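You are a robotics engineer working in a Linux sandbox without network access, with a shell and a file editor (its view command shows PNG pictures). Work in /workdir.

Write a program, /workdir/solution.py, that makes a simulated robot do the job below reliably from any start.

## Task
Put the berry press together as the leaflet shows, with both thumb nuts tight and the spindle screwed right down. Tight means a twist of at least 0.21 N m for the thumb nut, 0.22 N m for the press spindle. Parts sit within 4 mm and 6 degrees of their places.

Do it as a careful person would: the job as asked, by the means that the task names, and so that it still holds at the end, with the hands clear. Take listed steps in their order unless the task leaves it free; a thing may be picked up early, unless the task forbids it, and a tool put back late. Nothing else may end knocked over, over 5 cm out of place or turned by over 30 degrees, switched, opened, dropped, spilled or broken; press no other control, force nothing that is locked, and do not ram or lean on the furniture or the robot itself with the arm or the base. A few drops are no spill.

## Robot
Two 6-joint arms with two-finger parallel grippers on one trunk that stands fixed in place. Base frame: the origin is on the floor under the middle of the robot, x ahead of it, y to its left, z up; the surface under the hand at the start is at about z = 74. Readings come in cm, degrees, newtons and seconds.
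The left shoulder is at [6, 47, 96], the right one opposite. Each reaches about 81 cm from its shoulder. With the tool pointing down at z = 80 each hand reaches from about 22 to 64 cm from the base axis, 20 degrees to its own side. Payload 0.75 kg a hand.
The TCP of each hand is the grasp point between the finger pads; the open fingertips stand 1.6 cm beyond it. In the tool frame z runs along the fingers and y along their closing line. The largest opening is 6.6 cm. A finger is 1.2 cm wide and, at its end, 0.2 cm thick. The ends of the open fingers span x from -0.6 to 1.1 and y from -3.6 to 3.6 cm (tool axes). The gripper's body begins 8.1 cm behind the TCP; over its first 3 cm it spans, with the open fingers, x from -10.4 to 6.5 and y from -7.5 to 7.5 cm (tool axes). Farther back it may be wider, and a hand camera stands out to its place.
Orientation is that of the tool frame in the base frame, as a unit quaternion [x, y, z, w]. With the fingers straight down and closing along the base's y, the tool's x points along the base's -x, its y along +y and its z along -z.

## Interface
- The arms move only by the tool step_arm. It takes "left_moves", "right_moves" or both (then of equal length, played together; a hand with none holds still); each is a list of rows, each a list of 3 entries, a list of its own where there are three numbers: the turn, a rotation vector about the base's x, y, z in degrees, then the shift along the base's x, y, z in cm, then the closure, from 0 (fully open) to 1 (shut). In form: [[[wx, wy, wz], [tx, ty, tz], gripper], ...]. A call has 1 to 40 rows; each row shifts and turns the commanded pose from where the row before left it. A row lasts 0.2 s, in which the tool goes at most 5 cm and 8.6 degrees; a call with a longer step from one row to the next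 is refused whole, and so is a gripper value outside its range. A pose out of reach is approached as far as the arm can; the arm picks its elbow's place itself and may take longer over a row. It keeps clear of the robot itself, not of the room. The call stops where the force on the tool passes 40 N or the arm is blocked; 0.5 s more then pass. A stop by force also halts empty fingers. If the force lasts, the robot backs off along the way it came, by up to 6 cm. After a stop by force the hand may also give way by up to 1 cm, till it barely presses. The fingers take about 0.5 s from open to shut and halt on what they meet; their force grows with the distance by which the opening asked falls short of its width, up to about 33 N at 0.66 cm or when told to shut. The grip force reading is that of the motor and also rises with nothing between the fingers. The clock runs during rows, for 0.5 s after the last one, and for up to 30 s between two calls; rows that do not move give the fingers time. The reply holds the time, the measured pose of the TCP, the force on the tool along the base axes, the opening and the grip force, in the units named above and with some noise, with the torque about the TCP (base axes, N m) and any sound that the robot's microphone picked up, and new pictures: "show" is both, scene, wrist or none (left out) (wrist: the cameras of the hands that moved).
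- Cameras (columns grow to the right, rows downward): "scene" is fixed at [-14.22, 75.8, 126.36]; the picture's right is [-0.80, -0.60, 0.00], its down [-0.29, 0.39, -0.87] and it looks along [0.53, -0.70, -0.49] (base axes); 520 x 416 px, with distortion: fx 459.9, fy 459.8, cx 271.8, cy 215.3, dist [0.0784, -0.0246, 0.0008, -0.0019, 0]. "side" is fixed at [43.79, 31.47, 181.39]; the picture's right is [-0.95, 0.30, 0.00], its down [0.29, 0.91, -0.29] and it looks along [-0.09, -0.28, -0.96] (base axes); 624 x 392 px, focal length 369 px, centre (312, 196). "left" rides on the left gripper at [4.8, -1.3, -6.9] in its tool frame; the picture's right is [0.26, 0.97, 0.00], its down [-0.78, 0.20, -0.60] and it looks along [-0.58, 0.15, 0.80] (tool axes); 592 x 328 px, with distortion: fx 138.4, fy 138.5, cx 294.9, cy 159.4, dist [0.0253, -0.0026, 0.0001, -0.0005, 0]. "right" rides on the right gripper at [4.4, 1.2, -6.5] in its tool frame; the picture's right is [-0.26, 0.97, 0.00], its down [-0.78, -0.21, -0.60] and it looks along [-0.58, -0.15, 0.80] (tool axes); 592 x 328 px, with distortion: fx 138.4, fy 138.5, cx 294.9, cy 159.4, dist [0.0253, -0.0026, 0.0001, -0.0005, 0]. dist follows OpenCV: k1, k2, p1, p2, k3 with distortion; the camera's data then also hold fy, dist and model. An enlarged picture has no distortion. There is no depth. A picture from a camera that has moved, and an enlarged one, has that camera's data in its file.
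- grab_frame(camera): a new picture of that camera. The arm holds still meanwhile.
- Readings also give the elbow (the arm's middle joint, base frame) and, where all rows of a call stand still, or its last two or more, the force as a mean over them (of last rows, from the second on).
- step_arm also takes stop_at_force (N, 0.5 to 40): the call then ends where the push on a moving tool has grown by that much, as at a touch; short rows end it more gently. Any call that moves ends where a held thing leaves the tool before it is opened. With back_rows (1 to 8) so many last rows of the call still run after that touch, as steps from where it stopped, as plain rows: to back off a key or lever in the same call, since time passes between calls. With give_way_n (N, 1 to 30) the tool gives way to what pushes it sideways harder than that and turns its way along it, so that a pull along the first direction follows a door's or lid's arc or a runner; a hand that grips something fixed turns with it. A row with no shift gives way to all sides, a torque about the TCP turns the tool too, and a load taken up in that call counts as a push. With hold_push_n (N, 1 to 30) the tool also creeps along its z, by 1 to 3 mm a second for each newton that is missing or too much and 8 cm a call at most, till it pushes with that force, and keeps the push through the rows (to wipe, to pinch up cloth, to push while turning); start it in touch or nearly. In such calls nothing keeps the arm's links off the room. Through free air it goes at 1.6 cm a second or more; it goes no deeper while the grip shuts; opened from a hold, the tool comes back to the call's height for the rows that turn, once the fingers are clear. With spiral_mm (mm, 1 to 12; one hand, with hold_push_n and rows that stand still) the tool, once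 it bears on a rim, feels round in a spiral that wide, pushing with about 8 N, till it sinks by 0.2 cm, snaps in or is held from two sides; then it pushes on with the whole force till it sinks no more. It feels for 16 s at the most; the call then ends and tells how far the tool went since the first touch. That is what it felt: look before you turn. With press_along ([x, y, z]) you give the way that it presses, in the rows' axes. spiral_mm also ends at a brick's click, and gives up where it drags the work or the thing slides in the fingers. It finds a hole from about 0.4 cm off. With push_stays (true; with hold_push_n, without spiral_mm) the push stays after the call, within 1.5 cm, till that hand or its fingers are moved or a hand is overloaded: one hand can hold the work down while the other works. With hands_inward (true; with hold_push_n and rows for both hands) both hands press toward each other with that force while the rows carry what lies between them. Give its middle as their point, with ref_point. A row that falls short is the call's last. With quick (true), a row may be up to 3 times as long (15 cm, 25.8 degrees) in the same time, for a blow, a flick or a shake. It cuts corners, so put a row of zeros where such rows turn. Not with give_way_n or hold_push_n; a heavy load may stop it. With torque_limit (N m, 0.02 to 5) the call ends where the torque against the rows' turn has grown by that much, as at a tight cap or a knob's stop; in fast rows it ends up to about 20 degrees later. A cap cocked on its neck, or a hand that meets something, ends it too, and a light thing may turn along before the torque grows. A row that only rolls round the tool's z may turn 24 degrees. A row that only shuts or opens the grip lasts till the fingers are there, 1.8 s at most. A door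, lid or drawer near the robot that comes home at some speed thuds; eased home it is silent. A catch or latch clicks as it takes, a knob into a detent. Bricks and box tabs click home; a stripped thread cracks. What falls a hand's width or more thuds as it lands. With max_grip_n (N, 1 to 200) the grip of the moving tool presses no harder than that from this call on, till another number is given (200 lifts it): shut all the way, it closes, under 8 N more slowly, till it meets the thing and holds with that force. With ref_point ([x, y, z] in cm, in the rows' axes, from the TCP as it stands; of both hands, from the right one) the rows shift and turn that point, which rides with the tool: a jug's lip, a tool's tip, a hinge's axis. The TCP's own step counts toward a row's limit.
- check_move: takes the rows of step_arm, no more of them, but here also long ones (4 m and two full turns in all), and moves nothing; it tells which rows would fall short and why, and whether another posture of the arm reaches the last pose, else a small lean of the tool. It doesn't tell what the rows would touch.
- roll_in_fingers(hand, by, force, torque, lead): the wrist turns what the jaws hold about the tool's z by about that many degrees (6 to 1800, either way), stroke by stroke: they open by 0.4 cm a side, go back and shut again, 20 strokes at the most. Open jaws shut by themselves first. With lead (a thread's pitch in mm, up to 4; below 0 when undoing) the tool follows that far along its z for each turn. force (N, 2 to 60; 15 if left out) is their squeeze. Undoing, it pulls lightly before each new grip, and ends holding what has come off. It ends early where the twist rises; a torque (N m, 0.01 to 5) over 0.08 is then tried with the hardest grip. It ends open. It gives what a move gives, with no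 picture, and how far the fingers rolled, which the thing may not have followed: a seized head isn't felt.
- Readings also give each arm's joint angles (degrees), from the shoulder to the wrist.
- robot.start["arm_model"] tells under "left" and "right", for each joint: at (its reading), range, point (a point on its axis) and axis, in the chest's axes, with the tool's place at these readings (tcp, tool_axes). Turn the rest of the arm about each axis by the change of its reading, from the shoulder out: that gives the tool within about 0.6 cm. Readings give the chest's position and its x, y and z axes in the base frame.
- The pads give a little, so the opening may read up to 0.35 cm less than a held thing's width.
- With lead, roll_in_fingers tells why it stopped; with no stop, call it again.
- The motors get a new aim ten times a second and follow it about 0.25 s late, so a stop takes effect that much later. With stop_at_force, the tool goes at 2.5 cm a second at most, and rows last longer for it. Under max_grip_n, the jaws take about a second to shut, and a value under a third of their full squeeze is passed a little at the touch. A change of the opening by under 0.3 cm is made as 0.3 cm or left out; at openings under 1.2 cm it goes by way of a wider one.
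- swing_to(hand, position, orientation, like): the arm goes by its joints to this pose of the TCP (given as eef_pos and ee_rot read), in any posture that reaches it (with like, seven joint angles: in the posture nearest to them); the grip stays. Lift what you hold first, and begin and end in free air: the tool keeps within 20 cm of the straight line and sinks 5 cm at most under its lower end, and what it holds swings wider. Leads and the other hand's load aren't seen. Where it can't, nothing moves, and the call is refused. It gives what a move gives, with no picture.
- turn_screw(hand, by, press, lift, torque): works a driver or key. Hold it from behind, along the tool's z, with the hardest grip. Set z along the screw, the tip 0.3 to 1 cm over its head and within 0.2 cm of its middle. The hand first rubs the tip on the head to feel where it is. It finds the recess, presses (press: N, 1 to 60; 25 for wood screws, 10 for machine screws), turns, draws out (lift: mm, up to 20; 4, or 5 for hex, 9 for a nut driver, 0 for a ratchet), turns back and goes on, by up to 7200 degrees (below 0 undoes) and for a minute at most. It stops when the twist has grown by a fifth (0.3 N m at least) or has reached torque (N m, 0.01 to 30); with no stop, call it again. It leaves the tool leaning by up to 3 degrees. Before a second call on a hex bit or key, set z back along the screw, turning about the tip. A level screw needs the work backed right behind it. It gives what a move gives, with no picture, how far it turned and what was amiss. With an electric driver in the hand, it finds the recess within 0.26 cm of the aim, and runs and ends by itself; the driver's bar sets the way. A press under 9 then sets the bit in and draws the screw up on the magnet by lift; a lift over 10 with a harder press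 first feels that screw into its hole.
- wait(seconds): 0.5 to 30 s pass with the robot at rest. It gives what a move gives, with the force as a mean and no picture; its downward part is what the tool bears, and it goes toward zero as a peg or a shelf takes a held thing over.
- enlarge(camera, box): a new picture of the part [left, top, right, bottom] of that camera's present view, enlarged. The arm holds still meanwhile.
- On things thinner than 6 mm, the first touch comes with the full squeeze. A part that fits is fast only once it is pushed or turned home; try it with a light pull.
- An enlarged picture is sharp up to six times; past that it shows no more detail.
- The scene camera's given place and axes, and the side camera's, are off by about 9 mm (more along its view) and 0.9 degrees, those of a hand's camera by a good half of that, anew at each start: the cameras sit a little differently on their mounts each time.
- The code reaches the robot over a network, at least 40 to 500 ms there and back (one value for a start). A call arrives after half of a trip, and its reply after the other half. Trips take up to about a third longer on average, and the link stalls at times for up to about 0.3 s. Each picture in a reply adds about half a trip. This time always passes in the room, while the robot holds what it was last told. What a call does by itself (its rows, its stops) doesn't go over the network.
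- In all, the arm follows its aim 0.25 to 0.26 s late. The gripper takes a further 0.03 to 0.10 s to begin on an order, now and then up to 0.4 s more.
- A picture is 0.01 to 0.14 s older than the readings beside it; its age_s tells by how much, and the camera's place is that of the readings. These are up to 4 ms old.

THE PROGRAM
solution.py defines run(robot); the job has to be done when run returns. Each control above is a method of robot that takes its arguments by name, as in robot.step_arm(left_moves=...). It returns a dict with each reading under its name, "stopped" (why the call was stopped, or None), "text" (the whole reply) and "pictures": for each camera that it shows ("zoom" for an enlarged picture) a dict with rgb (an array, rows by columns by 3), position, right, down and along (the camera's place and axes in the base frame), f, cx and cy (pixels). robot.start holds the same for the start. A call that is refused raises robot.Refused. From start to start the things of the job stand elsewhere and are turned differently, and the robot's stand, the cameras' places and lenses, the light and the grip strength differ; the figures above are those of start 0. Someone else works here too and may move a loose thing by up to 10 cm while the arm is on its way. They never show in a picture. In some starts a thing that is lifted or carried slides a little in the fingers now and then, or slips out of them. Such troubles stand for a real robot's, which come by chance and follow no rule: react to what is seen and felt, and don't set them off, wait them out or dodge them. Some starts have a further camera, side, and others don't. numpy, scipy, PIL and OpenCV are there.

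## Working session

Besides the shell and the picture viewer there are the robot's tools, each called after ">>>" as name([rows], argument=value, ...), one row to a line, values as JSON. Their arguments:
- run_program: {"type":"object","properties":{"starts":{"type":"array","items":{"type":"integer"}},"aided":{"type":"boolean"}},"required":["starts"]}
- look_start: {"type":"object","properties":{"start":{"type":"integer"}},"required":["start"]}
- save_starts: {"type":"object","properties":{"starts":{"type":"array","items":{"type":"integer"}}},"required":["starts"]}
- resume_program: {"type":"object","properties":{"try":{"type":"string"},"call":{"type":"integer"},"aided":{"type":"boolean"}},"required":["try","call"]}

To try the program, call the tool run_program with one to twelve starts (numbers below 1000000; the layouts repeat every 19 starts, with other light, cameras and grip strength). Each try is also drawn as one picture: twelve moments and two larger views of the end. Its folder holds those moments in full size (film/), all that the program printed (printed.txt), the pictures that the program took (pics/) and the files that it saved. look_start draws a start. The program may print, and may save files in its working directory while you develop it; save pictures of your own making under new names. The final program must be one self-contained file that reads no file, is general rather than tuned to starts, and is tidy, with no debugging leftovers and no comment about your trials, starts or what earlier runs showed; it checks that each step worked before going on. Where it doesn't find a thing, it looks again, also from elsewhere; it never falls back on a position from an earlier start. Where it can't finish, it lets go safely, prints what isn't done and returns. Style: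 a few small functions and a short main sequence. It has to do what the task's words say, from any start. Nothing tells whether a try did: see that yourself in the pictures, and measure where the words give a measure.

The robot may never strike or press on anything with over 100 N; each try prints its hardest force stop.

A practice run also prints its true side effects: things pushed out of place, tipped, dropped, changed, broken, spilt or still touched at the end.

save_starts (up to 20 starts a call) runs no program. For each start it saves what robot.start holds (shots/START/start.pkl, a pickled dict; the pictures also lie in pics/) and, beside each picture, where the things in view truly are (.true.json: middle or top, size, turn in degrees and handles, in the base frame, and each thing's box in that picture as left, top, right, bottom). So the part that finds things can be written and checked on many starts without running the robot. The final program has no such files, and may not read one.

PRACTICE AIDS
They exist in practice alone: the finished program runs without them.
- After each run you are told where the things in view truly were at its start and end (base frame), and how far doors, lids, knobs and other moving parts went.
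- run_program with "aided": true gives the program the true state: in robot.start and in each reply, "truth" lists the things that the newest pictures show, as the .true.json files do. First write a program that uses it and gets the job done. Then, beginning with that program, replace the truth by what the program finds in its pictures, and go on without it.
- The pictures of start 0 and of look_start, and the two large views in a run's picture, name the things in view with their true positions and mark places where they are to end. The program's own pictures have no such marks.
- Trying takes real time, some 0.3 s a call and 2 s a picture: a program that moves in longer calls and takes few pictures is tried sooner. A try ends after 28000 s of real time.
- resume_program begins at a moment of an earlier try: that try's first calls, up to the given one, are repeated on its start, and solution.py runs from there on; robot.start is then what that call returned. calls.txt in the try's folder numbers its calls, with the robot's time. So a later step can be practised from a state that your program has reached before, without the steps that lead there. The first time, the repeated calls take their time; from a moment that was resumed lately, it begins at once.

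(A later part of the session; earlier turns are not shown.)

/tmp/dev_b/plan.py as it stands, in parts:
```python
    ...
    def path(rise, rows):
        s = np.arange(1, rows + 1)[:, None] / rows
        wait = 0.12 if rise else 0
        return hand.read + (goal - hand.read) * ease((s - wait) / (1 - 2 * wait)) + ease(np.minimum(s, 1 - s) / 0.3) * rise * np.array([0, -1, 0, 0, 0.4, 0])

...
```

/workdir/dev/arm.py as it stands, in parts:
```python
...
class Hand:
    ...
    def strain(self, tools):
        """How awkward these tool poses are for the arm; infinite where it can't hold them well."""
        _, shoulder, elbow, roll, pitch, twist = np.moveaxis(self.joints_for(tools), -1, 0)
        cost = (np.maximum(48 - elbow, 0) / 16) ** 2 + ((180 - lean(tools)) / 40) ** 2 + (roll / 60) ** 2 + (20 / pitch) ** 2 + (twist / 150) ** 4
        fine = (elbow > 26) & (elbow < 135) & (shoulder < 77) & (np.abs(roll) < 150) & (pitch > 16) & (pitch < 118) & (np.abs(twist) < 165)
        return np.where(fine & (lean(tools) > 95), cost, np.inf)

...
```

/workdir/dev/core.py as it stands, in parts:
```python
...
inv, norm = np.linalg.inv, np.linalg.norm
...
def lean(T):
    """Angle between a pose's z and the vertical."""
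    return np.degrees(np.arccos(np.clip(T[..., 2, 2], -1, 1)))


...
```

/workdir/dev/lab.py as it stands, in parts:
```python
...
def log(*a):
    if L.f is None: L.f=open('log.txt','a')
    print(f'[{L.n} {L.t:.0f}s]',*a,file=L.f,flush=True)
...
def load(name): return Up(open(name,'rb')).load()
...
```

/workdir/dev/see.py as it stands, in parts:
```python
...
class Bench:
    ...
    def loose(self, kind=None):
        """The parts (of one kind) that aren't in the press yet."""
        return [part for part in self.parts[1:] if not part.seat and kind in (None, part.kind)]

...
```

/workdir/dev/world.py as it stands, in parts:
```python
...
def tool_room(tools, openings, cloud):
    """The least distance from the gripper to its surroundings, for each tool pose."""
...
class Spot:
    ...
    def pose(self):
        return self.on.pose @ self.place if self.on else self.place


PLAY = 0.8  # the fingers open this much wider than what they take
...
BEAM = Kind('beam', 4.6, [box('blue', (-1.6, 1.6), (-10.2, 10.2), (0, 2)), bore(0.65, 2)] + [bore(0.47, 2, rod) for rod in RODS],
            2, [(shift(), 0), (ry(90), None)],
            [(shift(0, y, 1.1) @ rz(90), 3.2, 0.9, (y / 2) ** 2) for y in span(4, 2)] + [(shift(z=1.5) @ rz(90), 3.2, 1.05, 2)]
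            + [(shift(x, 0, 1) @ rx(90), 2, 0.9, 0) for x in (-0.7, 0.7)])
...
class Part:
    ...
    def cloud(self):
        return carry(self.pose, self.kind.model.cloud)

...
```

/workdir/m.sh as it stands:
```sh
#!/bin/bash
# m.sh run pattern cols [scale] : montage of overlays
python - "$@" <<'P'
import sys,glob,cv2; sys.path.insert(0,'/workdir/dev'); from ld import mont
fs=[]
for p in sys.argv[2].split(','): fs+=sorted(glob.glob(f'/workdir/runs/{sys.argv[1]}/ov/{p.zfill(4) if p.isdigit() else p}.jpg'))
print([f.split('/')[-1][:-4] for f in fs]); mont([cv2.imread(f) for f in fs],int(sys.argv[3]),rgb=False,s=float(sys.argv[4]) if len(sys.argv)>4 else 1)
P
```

```bash
cd /workdir; for s in 25 30 37; do echo == $s; grep -E "PLAN beam|identify beam|look.* beam|MISHAP the beam" runs/034_start$s/log.txt | grep -v NONE | sed 's/  */ /g; s/\[ /[/g; s/ \]/]/g; s/hand \[[^]]*\]//; s/beam \[[^]]*\] at/beam at/' | cut -c1-190; done; awk '{n=substr($1,2)+0; if(n>=711&&n<=756)print}' runs/034_start21/log.txt | grep -v send | sed 's/  */ /g; s/\[ /[/g; s/ \]/]/g; s/ M \[[^]]*\]//; s/ lead \[[^]]*\]//' | cut -c1-200; cat dev/o16.py
```

```text
== 25
[23 33s] identify beam q0.76 [-18.01 33.73 0.97] lean 0 true-est [0.01 -0.03 0.03] tilt 0 yaw 105.0
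[798 1685s] PLAN beam [-18.02 33.74 0.94] left 3.2 tilt 0>0 to [-22. 6. -1.2] [-59. 60. 61. 1. 61. 31.]
[804 1702s] look l b0.57 q0.97  beam at [-18.03 33.72 0.97] lean 0.1 true-est [0.03 -0.12 0.03] tilt 0 yaw 105.0 base [-8.35 -8.35 0.89]
[812 1718s] look l b0.59 q0.87  beam at [-22.42 6.25 3.07] lean 1.8 true-est [0.12 0.05 0.03] tilt 1 yaw 90.0 base [-8.35 -8.35 0.74]
[816 1725s] look l b0.50 q0.65  beam at [-21.83 6.04 1.23] lean 0.6 true-est [0.13 -0.04 -0.03] tilt 1 yaw 90.0 base [-8.36 -8.36 0.65]
[825 1740s] look l b0.44 q0.86  beam at [-21.83 5.93 -0.21] lean 0.2 true-est [0.03 -0.03 0.01] tilt 1 yaw 90.0 base [-8.34 -8.31 0.28]
[830 1748s] look l b0.46 q0.83  beam at [-21.8 5.95 -0.22] lean 0.6 true-est [0.1 -0.05 0.02] tilt 0 yaw 90.0 base [-8.35 -8.39 0.16]
[830 1748s] PLAN beam [-21.8 5.95 -0.22] right 3.2 tilt 1>0 to [-8.39 -8.39 13.02] [42. 52. 47. -1. 79. -51.]
[836 1766s] look r b0.55 q0.84  beam at [-21.05 8.27 -1.03] lean 1.1 true-est [-0.65 -2.37 0.83] tilt 0 yaw 90.0 base [-8.35 -8.36 0.68]
[836 1766s] MISHAP the beam lies otherwise than planned
== 30
[23 27s] identify beam q0.69 [-7.83 40.15 0.47] lean 32 true-est [0.03 -0.05 0.03] tilt 32 yaw 180.0
== 37
[42 72s] identify beam q0.70 [-21.85 29.91 0.34] lean 89 true-est [0.05 -0.01 0.06] tilt 90 yaw -87.0
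[711 1222s] look r b0.64 q0.90 hand [0.05 0.04 0.05 0.2 -0.04 -0.2] post [-0.04 0.02 0.01 0.1 -0. -0.] at [-5.49 -11.65 7.6] lean 0.2 true-est [-0.11 0.05 -0.1] tilt 0 yaw -96.0 base [-5.41 -3.07 -0.5
[711 1222s] DONE fill post mishaps 0 cpu 239
[711 1222s] CHECKPOINT
[711 1222s] PLAN beam [-16.9 19.68 1.04] right 3.2 tilt 30>30 to [-5.35 -3.04 13.07] [33. 38. 76. 34. 52. -70.]
[712 1230s] follow 19 miss [-0.54 -0.28 -0.77 -0.89 0.27 0.17] F [0.9 1.8 3.3]
[713 1232s] open 4.00 -> 4.03 F0.1 [-0.02 -0.03 -0.02 -0.08 0.07 0.02]
[716 1232s] pin base q0.00 [0. 0. 0. 0. 0. 0.]
[716 1232s] look r b0.47 q0.86 hand [0.03 0.24 0.03 0.32 -0.11 -0.31] beam [-0.05 -0.19 0.08 -0.21 0.45 -0.03] at [-16.95 19.49 1.12] lean 1.1 true-est [0.05 0.21 -0.12] tilt 0 yaw -81.0 base [-5.41 -
[717 1235s] follow 1 miss [0.29 0.14 0.32 0.15 -0.42 -0.1] F [-8.9 -12.7 2.]
[718 1237s] follow 1 miss [0.11 0.25 0.41 0.63 -0.17 0.37] F [7.8 13.2 -4.2]
[719 1238s] follow 1 miss [0.02 0.02 0.09 0.2 0.14 0.06] F [8.4 13.1 -3.]
[720 1240s] follow 4 miss [-0.19 -0.27 -0.35 -0.37 0.22 0.22] F [-3.6 -7. 3.3]
[721 1241s] follow 1 miss [-0.05 0.11 0.07 0.05 0.06 -0.11] F [-8.8 -13.8 2.8]
[722 1243s] open 0.00 -> 3.17 F33.2 [0.04 -0. -0. 0.1 0.03 0.26]
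[723 1244s] follow 3 miss [-0.16 -0.3 -1.11 -1.23 0.4 -0.08] F [5.3 8.6 -10.9] foot [-17.13 19.13 1.]
[724 1246s] STOPPED stopped in row 6 (right hand): the force on the tool passed its limit at 40 N (the readings are from after the stop); the commanded pose is now the measured one
[725 1248s] MISHAP stopped in row 6 (right hand): the force on the tool passed its limit at 40 N (the readings are from after the stop); the commanded pose is now the measured one
[726 1250s] STOPPED stopped in row 7 (right hand): the force on the tool passed its limit at 40 N (the readings are from after the stop); the commanded pose is now the measured one
[727 1251s] MISHAP stopped in row 7 (right hand): the force on the tool passed its limit at 40 N (the readings are from after the stop); the commanded pose is now the measured one
[728 1253s] STOPPED stopped in row 5 (right hand): the force on the tool passed its limit at 40 N (the readings are from after the stop); the commanded pose is now the measured one
[729 1254s] MISHAP stopped in row 5 (right hand): the force on the tool passed its limit at 40 N (the readings are from after the stop); the commanded pose is now the measured one
[730 1256s] STOPPED stopped in row 3 (right hand): the force on the tool passed its limit at 40 N (the readings are from after the stop); the commanded pose is now the measured one
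[731 1258s] MISHAP stopped in row 3 (right hand): the force on the tool passed its limit at 40 N (the readings are from after the stop); the commanded pose is now the measured one
[732 1259s] STOPPED stopped in row 3 (right hand): the force on the tool passed its limit at 40 N (the readings are from after the stop); the commanded pose is now the measured one
[733 1260s] MISHAP stopped in row 3 (right hand): the force on the tool passed its limit at 40 N (the readings are from after the stop); the commanded pose is now the measured one
[734 1263s] follow 7 miss [-0.17 0.11 0.66 0.41 -0.28 0.63] F [9.3 13.2 -8.7] foot [-16.16 12.12 4.67]
[737 1263s] look r b0.45 q0.88 hand [0.04 0.07 0.03 -0.33 0.18 0.06] beam [0.04 0.01 -0.09 0.95 0.19 -0.14] at [-16.12 12.11 5.58] lean 1.4 true-est [-0.08 0.09 -0.08] tilt 2 yaw -90.0 base [-5.4 -3.0
[738 1267s] follow 3 miss [0.24 0.34 0.55 0.57 -0.59 -0.05] F [-6. -8.7 0.4] foot [-15.73 12.37 1.66]
[739 1268s] follow 1 miss [0.07 0.16 0.3 0.33 -0.25 -0.37] F [1. 1.6 -2.] foot [-15.92 12.18 1.4]
[740 1270s] follow 1 miss [0.03 0.1 0.21 0.33 -0.24 -0.36] F [0.6 1.5 -2.] foot [-15.96 12.12 1.31]
[743 1270s] look r b0.38 q0.85 hand [0. 0.11 0.02 -0.03 0.14 0.] beam [-0.01 0.05 0.01 -0.03 0.29 0.08] at [-15.97 12.16 2.33] lean 0.3 true-est [-0.03 0.14 -0.13] tilt 1 yaw -90.0 base [-5.39 -3.08 -
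[744 1274s] follow 2 miss [-0.04 0.08 0.35 0.42 0.03 -0.18] F [-0.8 -1.8 0.9] foot [-16.04 12.1 0.8]
[745 1276s] follow 3 miss [0.12 0.27 0.56 0.42 -0.16 -0.05] F [-7. -10. 1.7] foot [-15.87 12.29 0.17]
[746 1278s] follow 2 miss [0.1 0.32 0.54 0.77 -0.57 0.28] F [2.6 4.3 0.4] foot [-15.87 12.35 0.11]
[747 1278s] pin right q0.32 [-0. 0.01 0.01 0.01 0.04 -0.04]
[749 1278s] look r b0.32 q0.92 hand [0.04 0.11 0.04 0.13 0.14 0.13] beam [0.02 0.06 0.05 -0.92 0.53 0.21] at [-15.86 12.42 1.16] lean 0.2 true-est [-0.04 0.28 -0.16] tilt 1 yaw -90.0 base [-5.39 -3.09
[750 1282s] open 4.00 -> 3.98 F0.1 [0.14 0.22 0.36 0.43 -0.28 0.18]
[751 1285s] follow 4 miss [0.29 0.33 0.72 0.49 -0.35 -0.13] F [0.5 1.2 -6.7]
[754 1285s] look r b0.48 q0.89 hand [0.02 0.13 0.07 0.21 -0.1 -0.] beam [0.12 0.36 0.15 -0.32 1.26 0.46] at [-15.86 12.36 1.16] lean 1.3 true-est [0.06 0.34 -0.16] tilt 0 yaw -90.0 base [-5.37 -3.07 -
[754 1285s] PLAN beam [-15.86 12.36 1.16] right 3.2 tilt 15>15 to [-5.31 -3.04 13.07] [38. 42. 65. 16. 63. -54.]
[755 1290s] follow 7 miss [0.16 0.13 0.57 0.94 -0.47 0.16] F [-7.2 -11.4 1.3]
import sys; from lab import *
n,b,*_=load('/workdir/runs/'+sys.argv[1]); kind=KINDS[sys.argv[2]]; seat=b.seats[kind][0]; part=b.loose(kind)[0]
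for h in b.hands:
    c,t=grasp_costs(h,kind,seat,b.cloud(part)); c0,_=grasp_costs(h,kind,Spot(part.pose),b.cloud(part))
    print(h.side,'seat',[(float(kind.widths[g]),int(180-lean(kind.grasps[g])),round(float(c[g]),1)) for g in np.flatnonzero(np.isfinite(c))])
    print(h.side,'source',[(float(kind.widths[g]),int(180-lean(kind.grasps[g])),round(float(c0[g]),1)) for g in np.flatnonzero(np.isfinite(c0))])
for k in range(5):
    hop=plan(b,[part],[seat]); 
    if not hop: break
    part.pose=hop.spot.pose@hop.turn; print(hop.hand.side,hop.width,part.middle,heading(part.pose@rx(-90)))
    if hop.spot is seat: break
```

View /workdir/runs/034_start21/film.png

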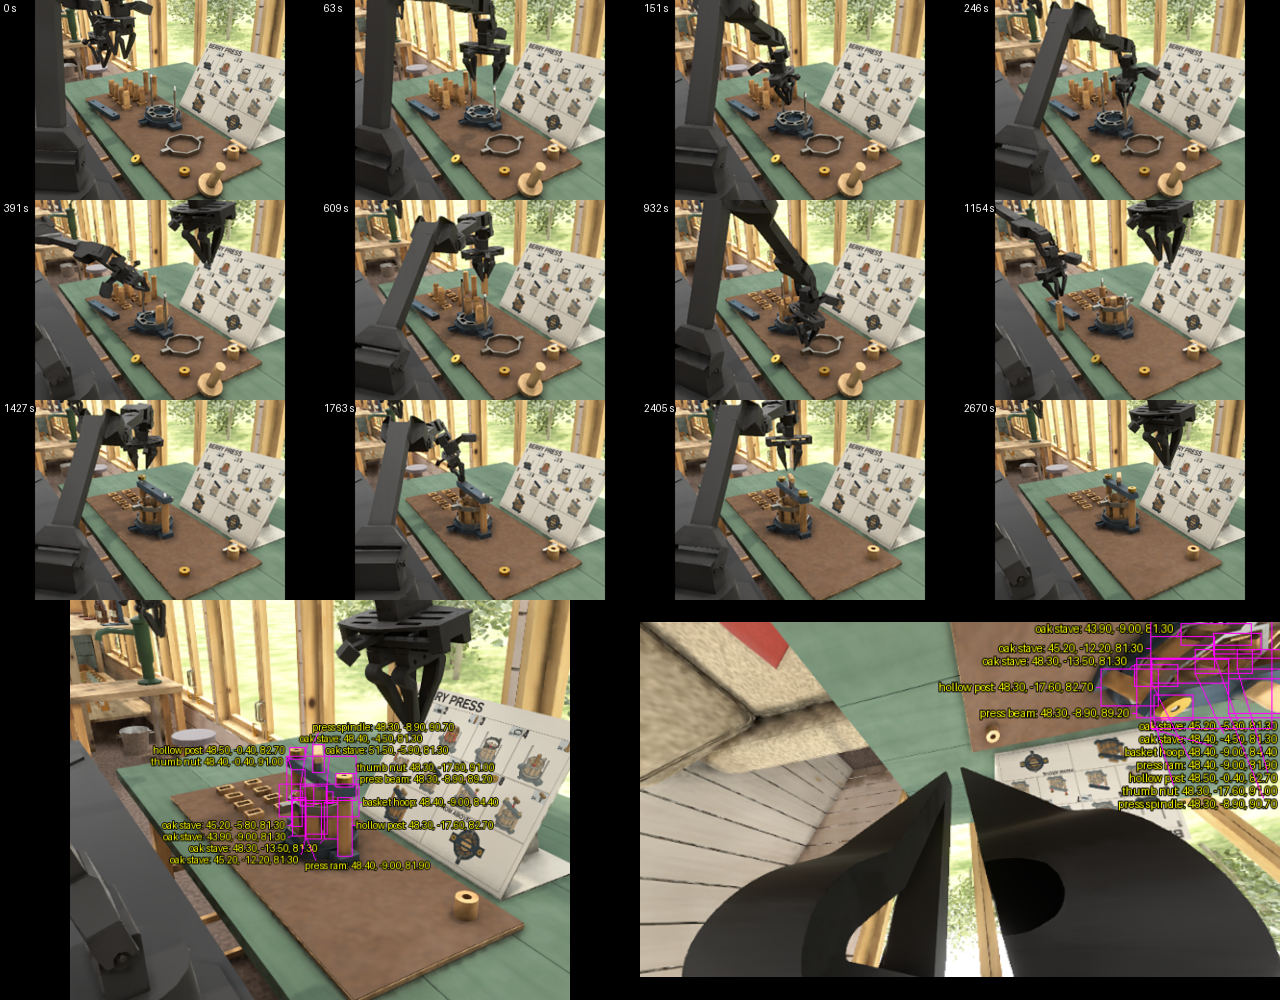

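```bash
cd /workdir/dev; cat > /tmp/t.py <<'P'
import sys; sys.path.insert(0,'/workdir/dev')
from lab import *
for r in ('034_start30/ck497.pkl','034_start37/ck665.pkl','034_start26/ck%d.pkl'%int(os.popen("grep 'DONE fill post' ../runs/034_start26/log.txt | tail -1").read()[1:].split()[0])):
    n,b,*_=load('/workdir/runs/'+r); part=b.loose(BEAM)[0]; print(r,inv(b.hands[0].base)[:3,3],[h.errors[6:9] for h in b.hands],part.middle,lean(part.pose))
    h=b.hands[0]; tools=part.pose@BEAM.turns@BEAM.grasps[:,None]; st=h.strain(tools)+(np.abs(tools[...,2,1])/.5)**2
    for g,t in zip(*np.nonzero(st<14)):
        T=tools[g,t][None]; print('  ',BEAM.widths[g],BEAM.grasps[g][:3,3],f'tilt {180-lean(T[0]):.0f} cost {st[g,t]:.1f}','room',tool_room(T,BEAM.widths[g]+PLAY,b.cloud(part)),'floor',tool_room(T,BEAM.widths[g]+PLAY,np.zeros((1,3))+500)) if 180-lean(T[0])<35 and abs(BEAM.grasps[g][1,3])<1 else 0
P
python /tmp/t.py; cd ..; ./m.sh 034_start25 830,836 1 1
```

```text
034_start30/ck497.pkl [45.13  1.93 75.2 ] [array([-1.23, -0.32,  0.17]), array([ 0.63, -0.62,  0.19])] [-7.83 39.95  0.29] 40.15219589538608
034_start37/ck665.pkl [44.29 -6.98 75.2 ] [array([-1.78,  0.79,  0.21]), array([0.04, 0.55, 0.1 ])] [-21.93  29.93   0.38] 89.5515551318593
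   2.0 [-1.65 -0.06  1.  ] tilt 15 cost 1.8 room [-0.03] floor [1.38]
   2.0 [-1.63 -0.18  1.  ] tilt 8 cost 1.6 room [-0.09] floor [1.44]
   2.0 [-1.6 -0.3  1. ] tilt 1 cost 1.5 room [-0.14] floor [1.51]
   2.0 [-1.55 -0.41  1.  ] tilt 7 cost 1.5 room [-0.16] floor [1.45]
   2.0 [-1.49 -0.52  1.  ] tilt 15 cost 2.2 room [-0.22] floor [1.39]
   2.0 [0.25 0.06 1.  ] tilt 15 cost 1.8 room [-0.02] floor [-0.02]
   2.0 [0.23 0.18 1.  ] tilt 8 cost 1.6 room [-0.34] floor [0.04]
   2.0 [0.2 0.3 1. ] tilt 1 cost 1.5 room [-0.14] floor [0.11]
   2.0 [0.15 0.41 1.  ] tilt 7 cost 1.7 room [-0.35] floor [0.05]
   2.0 [-0.25 -0.06  1.  ] tilt 15 cost 1.8 room [-0.02] floor [-0.02]
   2.0 [-0.23 -0.18  1.  ] tilt 8 cost 1.6 room [-0.34] floor [0.04]
   2.0 [-0.2 -0.3  1. ] tilt 1 cost 1.5 room [-0.14] floor [0.11]
   2.0 [-0.15 -0.41  1.  ] tilt 7 cost 1.7 room [-0.35] floor [0.05]
   2.0 [1.65 0.06 1.  ] tilt 15 cost 1.8 room [-0.03] floor [1.38]
   2.0 [1.63 0.18 1.  ] tilt 8 cost 1.6 room [-0.09] floor [1.44]
   2.0 [1.6 0.3 1. ] tilt 1 cost 1.5 room [-0.14] floor [1.51]
   2.0 [1.55 0.41 1.  ] tilt 7 cost 1.5 room [-0.16] floor [1.45]
   2.0 [1.49 0.52 1.  ] tilt 15 cost 2.2 room [-0.22] floor [1.39]
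034_start26/ck513.pkl [44.59  7.31 75.2 ] [array([-1.06, -0.17,  0.08]), array([-0.  , -0.26,  0.08])] [-10.19  40.06   0.71] 17.47338516173017
   3.2 [-0.   -0.19  2.03] tilt 32 cost 2.2 room [0.45] floor [0.45]
   3.2 [-0.   -0.07  2.05] tilt 26 cost 1.9 room [0.48] floor [0.48]
   3.2 [0.   0.06 2.05] tilt 24 cost 2.5 room [0.49] floor [0.49]
   3.2 [0.   0.06 2.05] tilt 21 cost 1.8 room [0.52] floor [0.52]
   3.2 [0.   0.18 2.03] tilt 20 cost 1.5 room [0.54] floor [0.54]
   3.2 [0.   0.18 2.03] tilt 18 cost 1.6 room [0.58] floor [0.58]
   3.2 [0.  0.3 2. ] tilt 17 cost 1.1 room [0.61] floor [0.61]
   3.2 [0.  0.3 2. ] tilt 17 cost 1.7 room [0.61] floor [0.61]
   3.2 [0.   0.41 1.95] tilt 18 cost 0.9 room [0.58] floor [0.58]
   3.2 [0.   0.41 1.95] tilt 20 cost 1.9 room [0.54] floor [0.54]
   3.2 [0.   0.52 1.89] tilt 21 cost 0.8 room [0.52] floor [0.52]
   3.2 [0.   0.52 1.89] tilt 24 cost 2.6 room [0.49] floor [0.49]
   3.2 [0.   0.62 1.82] tilt 26 cost 0.9 room [0.48] floor [0.48]
   3.2 [0.   0.71 1.73] tilt 32 cost 1.1 room [0.45] floor [0.45]
   3.2 [-0.   -0.27  2.56] tilt 32 cost 2.2 room [0.96] floor [0.96]
   3.2 [-0.   -0.12  2.58] tilt 26 cost 1.9 room [0.99] floor [0.99]
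   3.2 [0.   0.02 2.59] tilt 24 cost 2.4 room [1.01] floor [1.01]
   3.2 [0.   0.02 2.59] tilt 21 cost 1.7 room [1.05] floor [1.05]
   3.2 [0.   0.16 2.58] tilt 20 cost 1.5 room [1.06] floor [1.06]
   3.2 [0.   0.16 2.58] tilt 18 cost 1.6 room [1.11] floor [1.11]
   3.2 [0.   0.3  2.55] tilt 17 cost 1.0 room [1.13] floor [1.13]
   3.2 [0.   0.3  2.55] tilt 17 cost 1.6 room [1.13] floor [1.13]
   3.2 [0.   0.43 2.5 ] tilt 18 cost 0.8 room [1.11] floor [1.11]
   3.2 [0.   0.43 2.5 ] tilt 20 cost 1.9 room [1.06] floor [1.06]
   3.2 [0.   0.56 2.44] tilt 21 cost 0.8 room [1.05] floor [1.05]
   3.2 [0.   0.56 2.44] tilt 24 cost 2.5 room [1.01] floor [1.01]
   3.2 [0.   0.68 2.36] tilt 26 cost 0.9 room [0.99] floor [0.99]
   3.2 [0.   0.78 2.26] tilt 32 cost 1.1 room [0.96] floor [0.96]
['0830', '0836']
```

View /tmp/a.png

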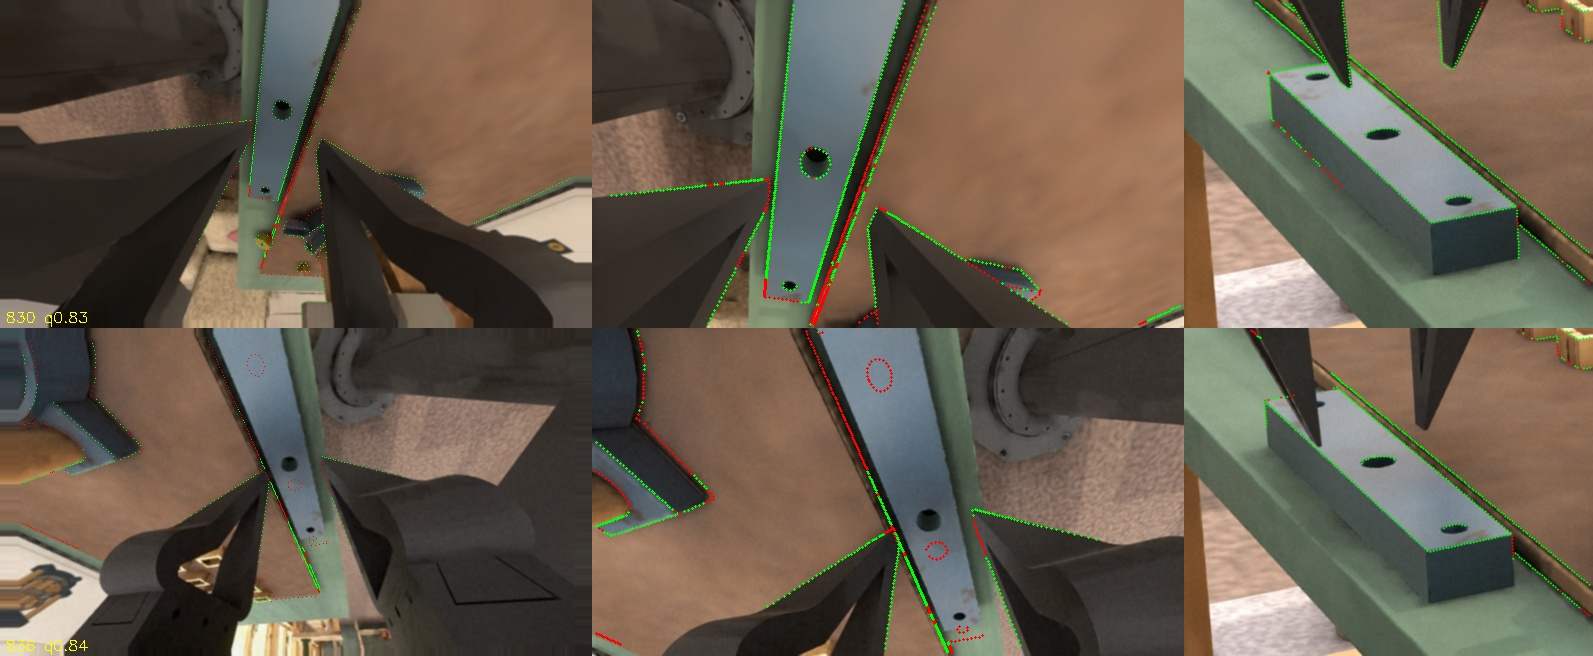

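```bash
cd /workdir; show(){ n=$(grep "$2" runs/034_start$1/log.txt | sed -n ${3}p | sed 's/^\[\([0-9]*\).*/\1/'); echo "== $1 $2 @ $n"; awk -v a=$((n-$4)) -v b=$((n+$5)) '{n=substr($1,2)+0; if(n>=a&&n<=b)print}' runs/034_start$1/log.txt | grep -v -E 'send|CHECK|follow' | sed 's/  */ /g; s/\[ /[/g; s/ \]/]/g; s/ M \[[^]]*\]//; s/ lead \[[^]]*\]//; s/hand \[[^]]*\]//; s/base \[[^]]*\]$//; s/\([^0-9]\)0\./\1./g' | cut -c1-180; }; show 25 "MISHAP the stave has slid" 1 18 60; show 37 "MISHAP the stave is not" 1 8 22; show 19 "MISHAP the spindle" 1 6 5; show 24 "MISHAP the nut is not" 1 5 8;  show 24 "MISHAP the nut has slid" 1 14 8; show 23 "MISHAP the beam has" 1 12 5
```

```text
== 25 MISHAP the stave has slid @ 208
[190 406s] look r b.82 q.73  stave [-.1 -.07 .05 -.43 .86 -.06] at [-5.22 -5.15 6.16] lean .3 true-est [.02 -.05 -.06] tilt 1 yaw -134.0 
[191 412s] open 3.30 -> 3.28 F.0 [-.03 .08 -.01 .18 .04 -.07]
[195 415s] look r b.80 q.76  stave [.05 .02 .02 .25 -.17 .01] at [-5.28 -5.21 6.16] lean .5 true-est [.08 .01 -.06] tilt 0 yaw -134.0 
[195 415s] DONE fill stave mishaps 0 cpu 96
[195 415s] PLAN stave [-7.58 16.99 4.1] left 1.4 tilt 0>0 to [-22. 4. -1.2] [-60. 59. 53. 1. 68. 30.]
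[200 432s] look l b.59 q.62  stave [. -.02 -.01 -.58 .51 -.56] at [-7.54 17.01 4.09] lean .5 true-est [-.06 -.11 .01] tilt 0 yaw -90.0 
[203 442s] open .00 -> 1.28 F32.9 [-.04 -.05 -.02 -.11 -.01 -.34]
[208 450s] look l b.72 q.73  stave [.34 .83 -.27 -.51 -.44 .06] at [-21.83 4.7 6.63] lean .6 true-est [-.27 -.9 .27] tilt 0 yaw -180.0 
[208 450s] MISHAP the stave has slid in the fingers
[213 458s] look l b.70 q.75  stave [.12 .32 .03 1.53 -.52 -.4] at [-21.71 4.03 7.17] lean 1.3 true-est [-.29 -1.03 .23] tilt 0 yaw -180.0 
[217 465s] look l b.63 q.73  stave [.03 .1 -.07 .45 -.28 .19] at [-22.02 3.93 4.06] lean .5 true-est [-.28 -.93 .24] tilt 1 yaw -180.0 
[222 473s] look l b.60 q.75  stave [-.05 -.27 -.01 -2.18 .55 -.18] at [-21.87 3.87 2.67] lean 2.3 true-est [-.23 -.77 .23] tilt 2 yaw -180.0 
[223 479s] open 2.20 -> 2.16 F.1 [-. -.14 -.01 -.18 -.14 .11]
[227 482s] look l b.70 q.82  stave [.12 -.28 -.19 1.03 -.44 .4] at [-21.91 3.65 2.71] lean 1.1 true-est [-.19 -.75 .19] tilt 0 yaw -180.0 
[227 482s] PLAN stave [-21.91 3.65 2.71] right .76 tilt 1>0 to [-8.49 -3.91 2.02] [45. 63. 35. -1. 80. 41.]
[228 489s] open 1.56 -> 1.6 F.1 [-.24 -.08 -.06 .03 .11 -.23]
[233 500s] look r b.65 q.80  stave [.03 .08 -.04 -.11 -.06 .11] at [-21.89 3.74 2.67] lean 1.1 true-est [-.21 -.84 .23] tilt 0 yaw -180.0 
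[236 510s] open .00 -> .68 F32.9 [-.03 -.1 .01 -.25 .07 .]
[241 518s] look r b.62 q.56  stave [-.95 -.13 .19 -.36 1.5 -.15] at [-9.38 -4.05 12.12] lean 1.5 true-est [-.02 -.05 -.02] tilt 2 yaw 91.0 
[245 525s] look r b.65 q.58  stave [. .01 .16 -.13 -.38 -.22] at [-8.38 -3.93 9.25] lean .8 true-est [-.02 -.07 -.25] tilt 0 yaw 91.0 
[255 543s] look r b.68 q.62  stave [-.18 -.11 -.12 -.56 1.47 .32] at [-8.42 -3.88 6.13] lean .9 true-est [.02 -.02 -.03] tilt 1 yaw 91.0 
[256 549s] open 1.56 -> 1.6 F.0 [-. .05 .08 .11 -.03 -.01]
[260 551s] look r b.64 q.73  stave [. .05 .01 .17 .14 .58] at [-8.48 -3.88 6.12] lean .2 true-est [-.02 -.02 -.02] tilt 0 yaw 91.0 
[260 551s] DONE fill stave mishaps 1 cpu 114
[260 551s] PLAN stave [-.5 33.56 4.1] left 1.4 tilt 0>0 to [-22. 4. -1.2] [-60. 59. 54. 1. 69. -.]
[265 569s] look l b.70 q.79  stave [-.02 -.04 -.01 -.04 .08 -.67] at [-.52 33.53 4.08] lean .2 true-est [-.08 -.13 .02] tilt 0 yaw -90.0 
[268 579s] open .00 -> 1.28 F33.7 [.02 .03 -.01 .12 -.11 -.12]
== 37 MISHAP the stave is not @ 132
[126 227s] look l b.70 q.71  stave [.2 -.22 .03 -.35 -.12 .28] at [-11.81 7.8 4.13] lean .4 true-est [.11 -. -.03] tilt 0 yaw -179.0 
[126 227s] PLAN stave [-11.81 7.8 4.13] right .76 tilt 0>0 to [-1.72 -6.17 2.02] [41. 46. 68. . 65. 38.]
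[127 231s] open 1.56 -> 1.6 F.1 [-.21 -.09 .03 .25 -.23 -.08]
[132 242s] look r b.74 q.61  stave [.03 .1 -.02 .65 -.05 .15] at [-11.79 7.86 4.11] lean .3 true-est [.09 -.06 -.01] tilt 0 yaw -179.0 
[132 242s] FORGET stave [-11.79 7.86 4.11] true-est [.09 -.06 -.01] tilt 0 yaw -179.0
[132 242s] MISHAP the stave is not where it was
[135 256s] look l b.67 q.00  
[139 256s] identify stave q.57 [-11.74 7.8 4.11] lean 1 true-est [.04 -. -.01] tilt 0 yaw -179.0
[139 256s] PLAN stave [-11.74 7.8 4.11] right .76 tilt 1>0 to [-1.73 -6.16 2.02] [41. 46. 67. . 66. 38.]
[144 273s] look r b.73 q.62  stave [-.07 .13 . .99 .38 .06] at [-11.78 7.86 4.11] lean .4 true-est [.08 -.06 -.01] tilt 0 yaw -179.0 
[147 280s] open .00 -> .7 F23.0 [.08 .03 .09 -.07 -.25 -.41]
[152 287s] look r b.67 q.79  stave [-.02 .1 .05 .02 .19 -.24] at [-1.61 -5.99 16.03] lean .5 true-est [.01 -.01 -.13] tilt 0 yaw 90.0 
== 19 MISHAP the spindle @ 953
[947 1837s] TURNED 16.94400345665291
[947 1837s] DONE tighten nut mishaps 0 cpu 249
[947 1837s] PLAN spindle [9.44 -27.84 .89] right 1.8 tilt 3>0 to [-12. -16. 1.1] [63. 52. 74. -3. 56. 28.]
[948 1841s] open 2.60 -> 2.59 F.1 [-.22 -.05 .04 .13 -.01 -.09]
[953 1852s] pin base q.00 [. . . . . .]
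[953 1852s] pin spindle q.84 [-1.67 .24 -.7 -3.26 -6.19 9.21]
[953 1852s] look r b.47 q.84  spindle [-1.78 .23 -.62 -3.01 -6.67 9.03] at [8.19 -27.68 .39] lean 86.9 true-est [.71 .18 .71] tilt 90 yaw -4.0 
[953 1852s] MISHAP the spindle lies otherwise than planned
[953 1852s] PLAN spindle [8.19 -27.68 .39] right 1.8 tilt 5>8 to [-12. -30. 1.1] [46. 46. 86. -12. 53. 108.]
[957 1860s] pin base q.34 [-. -.03 . . -. -.2]
[957 1860s] look r b.51 q.76  spindle [.12 .09 .08 -.92 .36 -.28] at [8.29 -27.59 .53] lean 86.0 true-est [.61 .09 .57] tilt 90 yaw -4.0 
== 24 MISHAP the nut is not @ 674
[670 1378s] look r b.56 q.66  nut [.02 -.17 -.08 -.14 -.92 .17] at [-20.51 -19.13 .16] lean 91.0 true-est [-.09 .03 -.06] tilt 90 yaw 81.0 
[674 1384s] pin base q.00 [. . . . . .]
[674 1384s] look r b.51 q.59  nut [.02 -.02 .01 -.13 -.85 .32] at [-20.49 -19.15 .16] lean 91.9 true-est [-.11 .05 -.06] tilt 90 yaw 81.0 
[674 1384s] FORGET nut [-20.49 -19.15 .16] true-est [-.11 .05 -.06] tilt 90 yaw 81.0
[674 1384s] MISHAP the nut is not where it was
[676 1392s] look r b.62 q.00  
[680 1398s] look r b.48 q.00  
== 24 MISHAP the nut has slid @ 805
[792 1573s] look r b.68 q.88  nut [.06 .04 . -.73 .61 .04] at [-1.46 10.46 17.24] lean .3 true-est [-.04 .04 -.04] tilt 2 yaw -99.0 
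[797 1580s] look r b.69 q.88  nut [.11 .05 .02 -.03 -.04 .06] at [-1.72 10.5 18.21] lean .1 true-est [-.08 .1 -.01] tilt 2 yaw -98.0 
[805 1592s] look r b.68 q.85  nut [.05 .1 .03 -1.34 .24 .13] at [-1.62 10.67 17.23] lean 1.1 true-est [-.08 .03 -.03] tilt 1 yaw -98.0 
[805 1592s] MISHAP the nut has slid in the fingers
[810 1600s] look r b.78 q.88  nut [.11 .09 -.02 -.08 -.12 .16] at [-1.61 10.59 20.79] lean .3 true-est [-.09 .01 -.09] tilt 0 yaw -125.0 
== 23 MISHAP the beam has @ 579
[568 1247s] look l b.56 q.95  beam [.01 .01 -.05 -.32 .44 -.04] at [-17.41 23.88 .96] lean .4 true-est [.01 .02 .04] tilt 0 yaw 100.0 
[574 1262s] open .00 -> 3.18 F29.1 [-.01 -.04 -.01 -.09 .07 -.]
[579 1269s] look l b.64 q.91  beam [.18 -.21 -.03 .14 .06 -.08] at [-2.91 3.12 21.2] lean .8 true-est [.01 .08 -.1] tilt 1 yaw 90.0 
[579 1269s] MISHAP the beam has slid in the fingers
[584 1277s] look l b.64 q.92  beam [.02 -.12 .07 -.3 .13 .03] at [-3.19 2.7 21.79] lean .2 true-est [-.01 .1 -.09] tilt 0 yaw 89.0 
```

```bash
cd /workdir; ls dev; wc -l dev/{core,world,arm,plan,see,act,main,lab,job}.py
```

```text
G2.pkl
act.py
arm.py
base0.py
bundle.py
cal.pkl
core.py
dbg.py
e1.py
e10.py
e2.py
e3.py
e4.py
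e5.py
e6.py
e7.py
e8.py
e9.py
er.py
geo.py
job.py
kin.py
kin2.py
lab.py
lab2.py
ld.py
main.py
mock.py
o10.py
o11.py
o12.py
o13.py
o14.py
o15.py
o16.py
o17.py
o18.py
o19.py
o4.py
o5.py
o6.py
o7.py
o8.py
o9.py
offl.py
offl2.py
offl3.py
offl4.py
offl5.py
offl6.py
offl7.py
offl8.py
plan.py
see.py
sub.py
t1.py
t10.py
t11.py
t12.py
t13.py
t14.py
t2.py
t3.py
t4.py
t5.py
t6.py
t7.py
t8.py
t9.py
t9b.py
vis.py
world.py
   326 dev/core.py
   219 dev/world.py
   219 dev/arm.py
   249 dev/plan.py
   353 dev/see.py
   326 dev/act.py
    38 dev/main.py
   118 dev/lab.py
     9 dev/job.py
  1857 total
```

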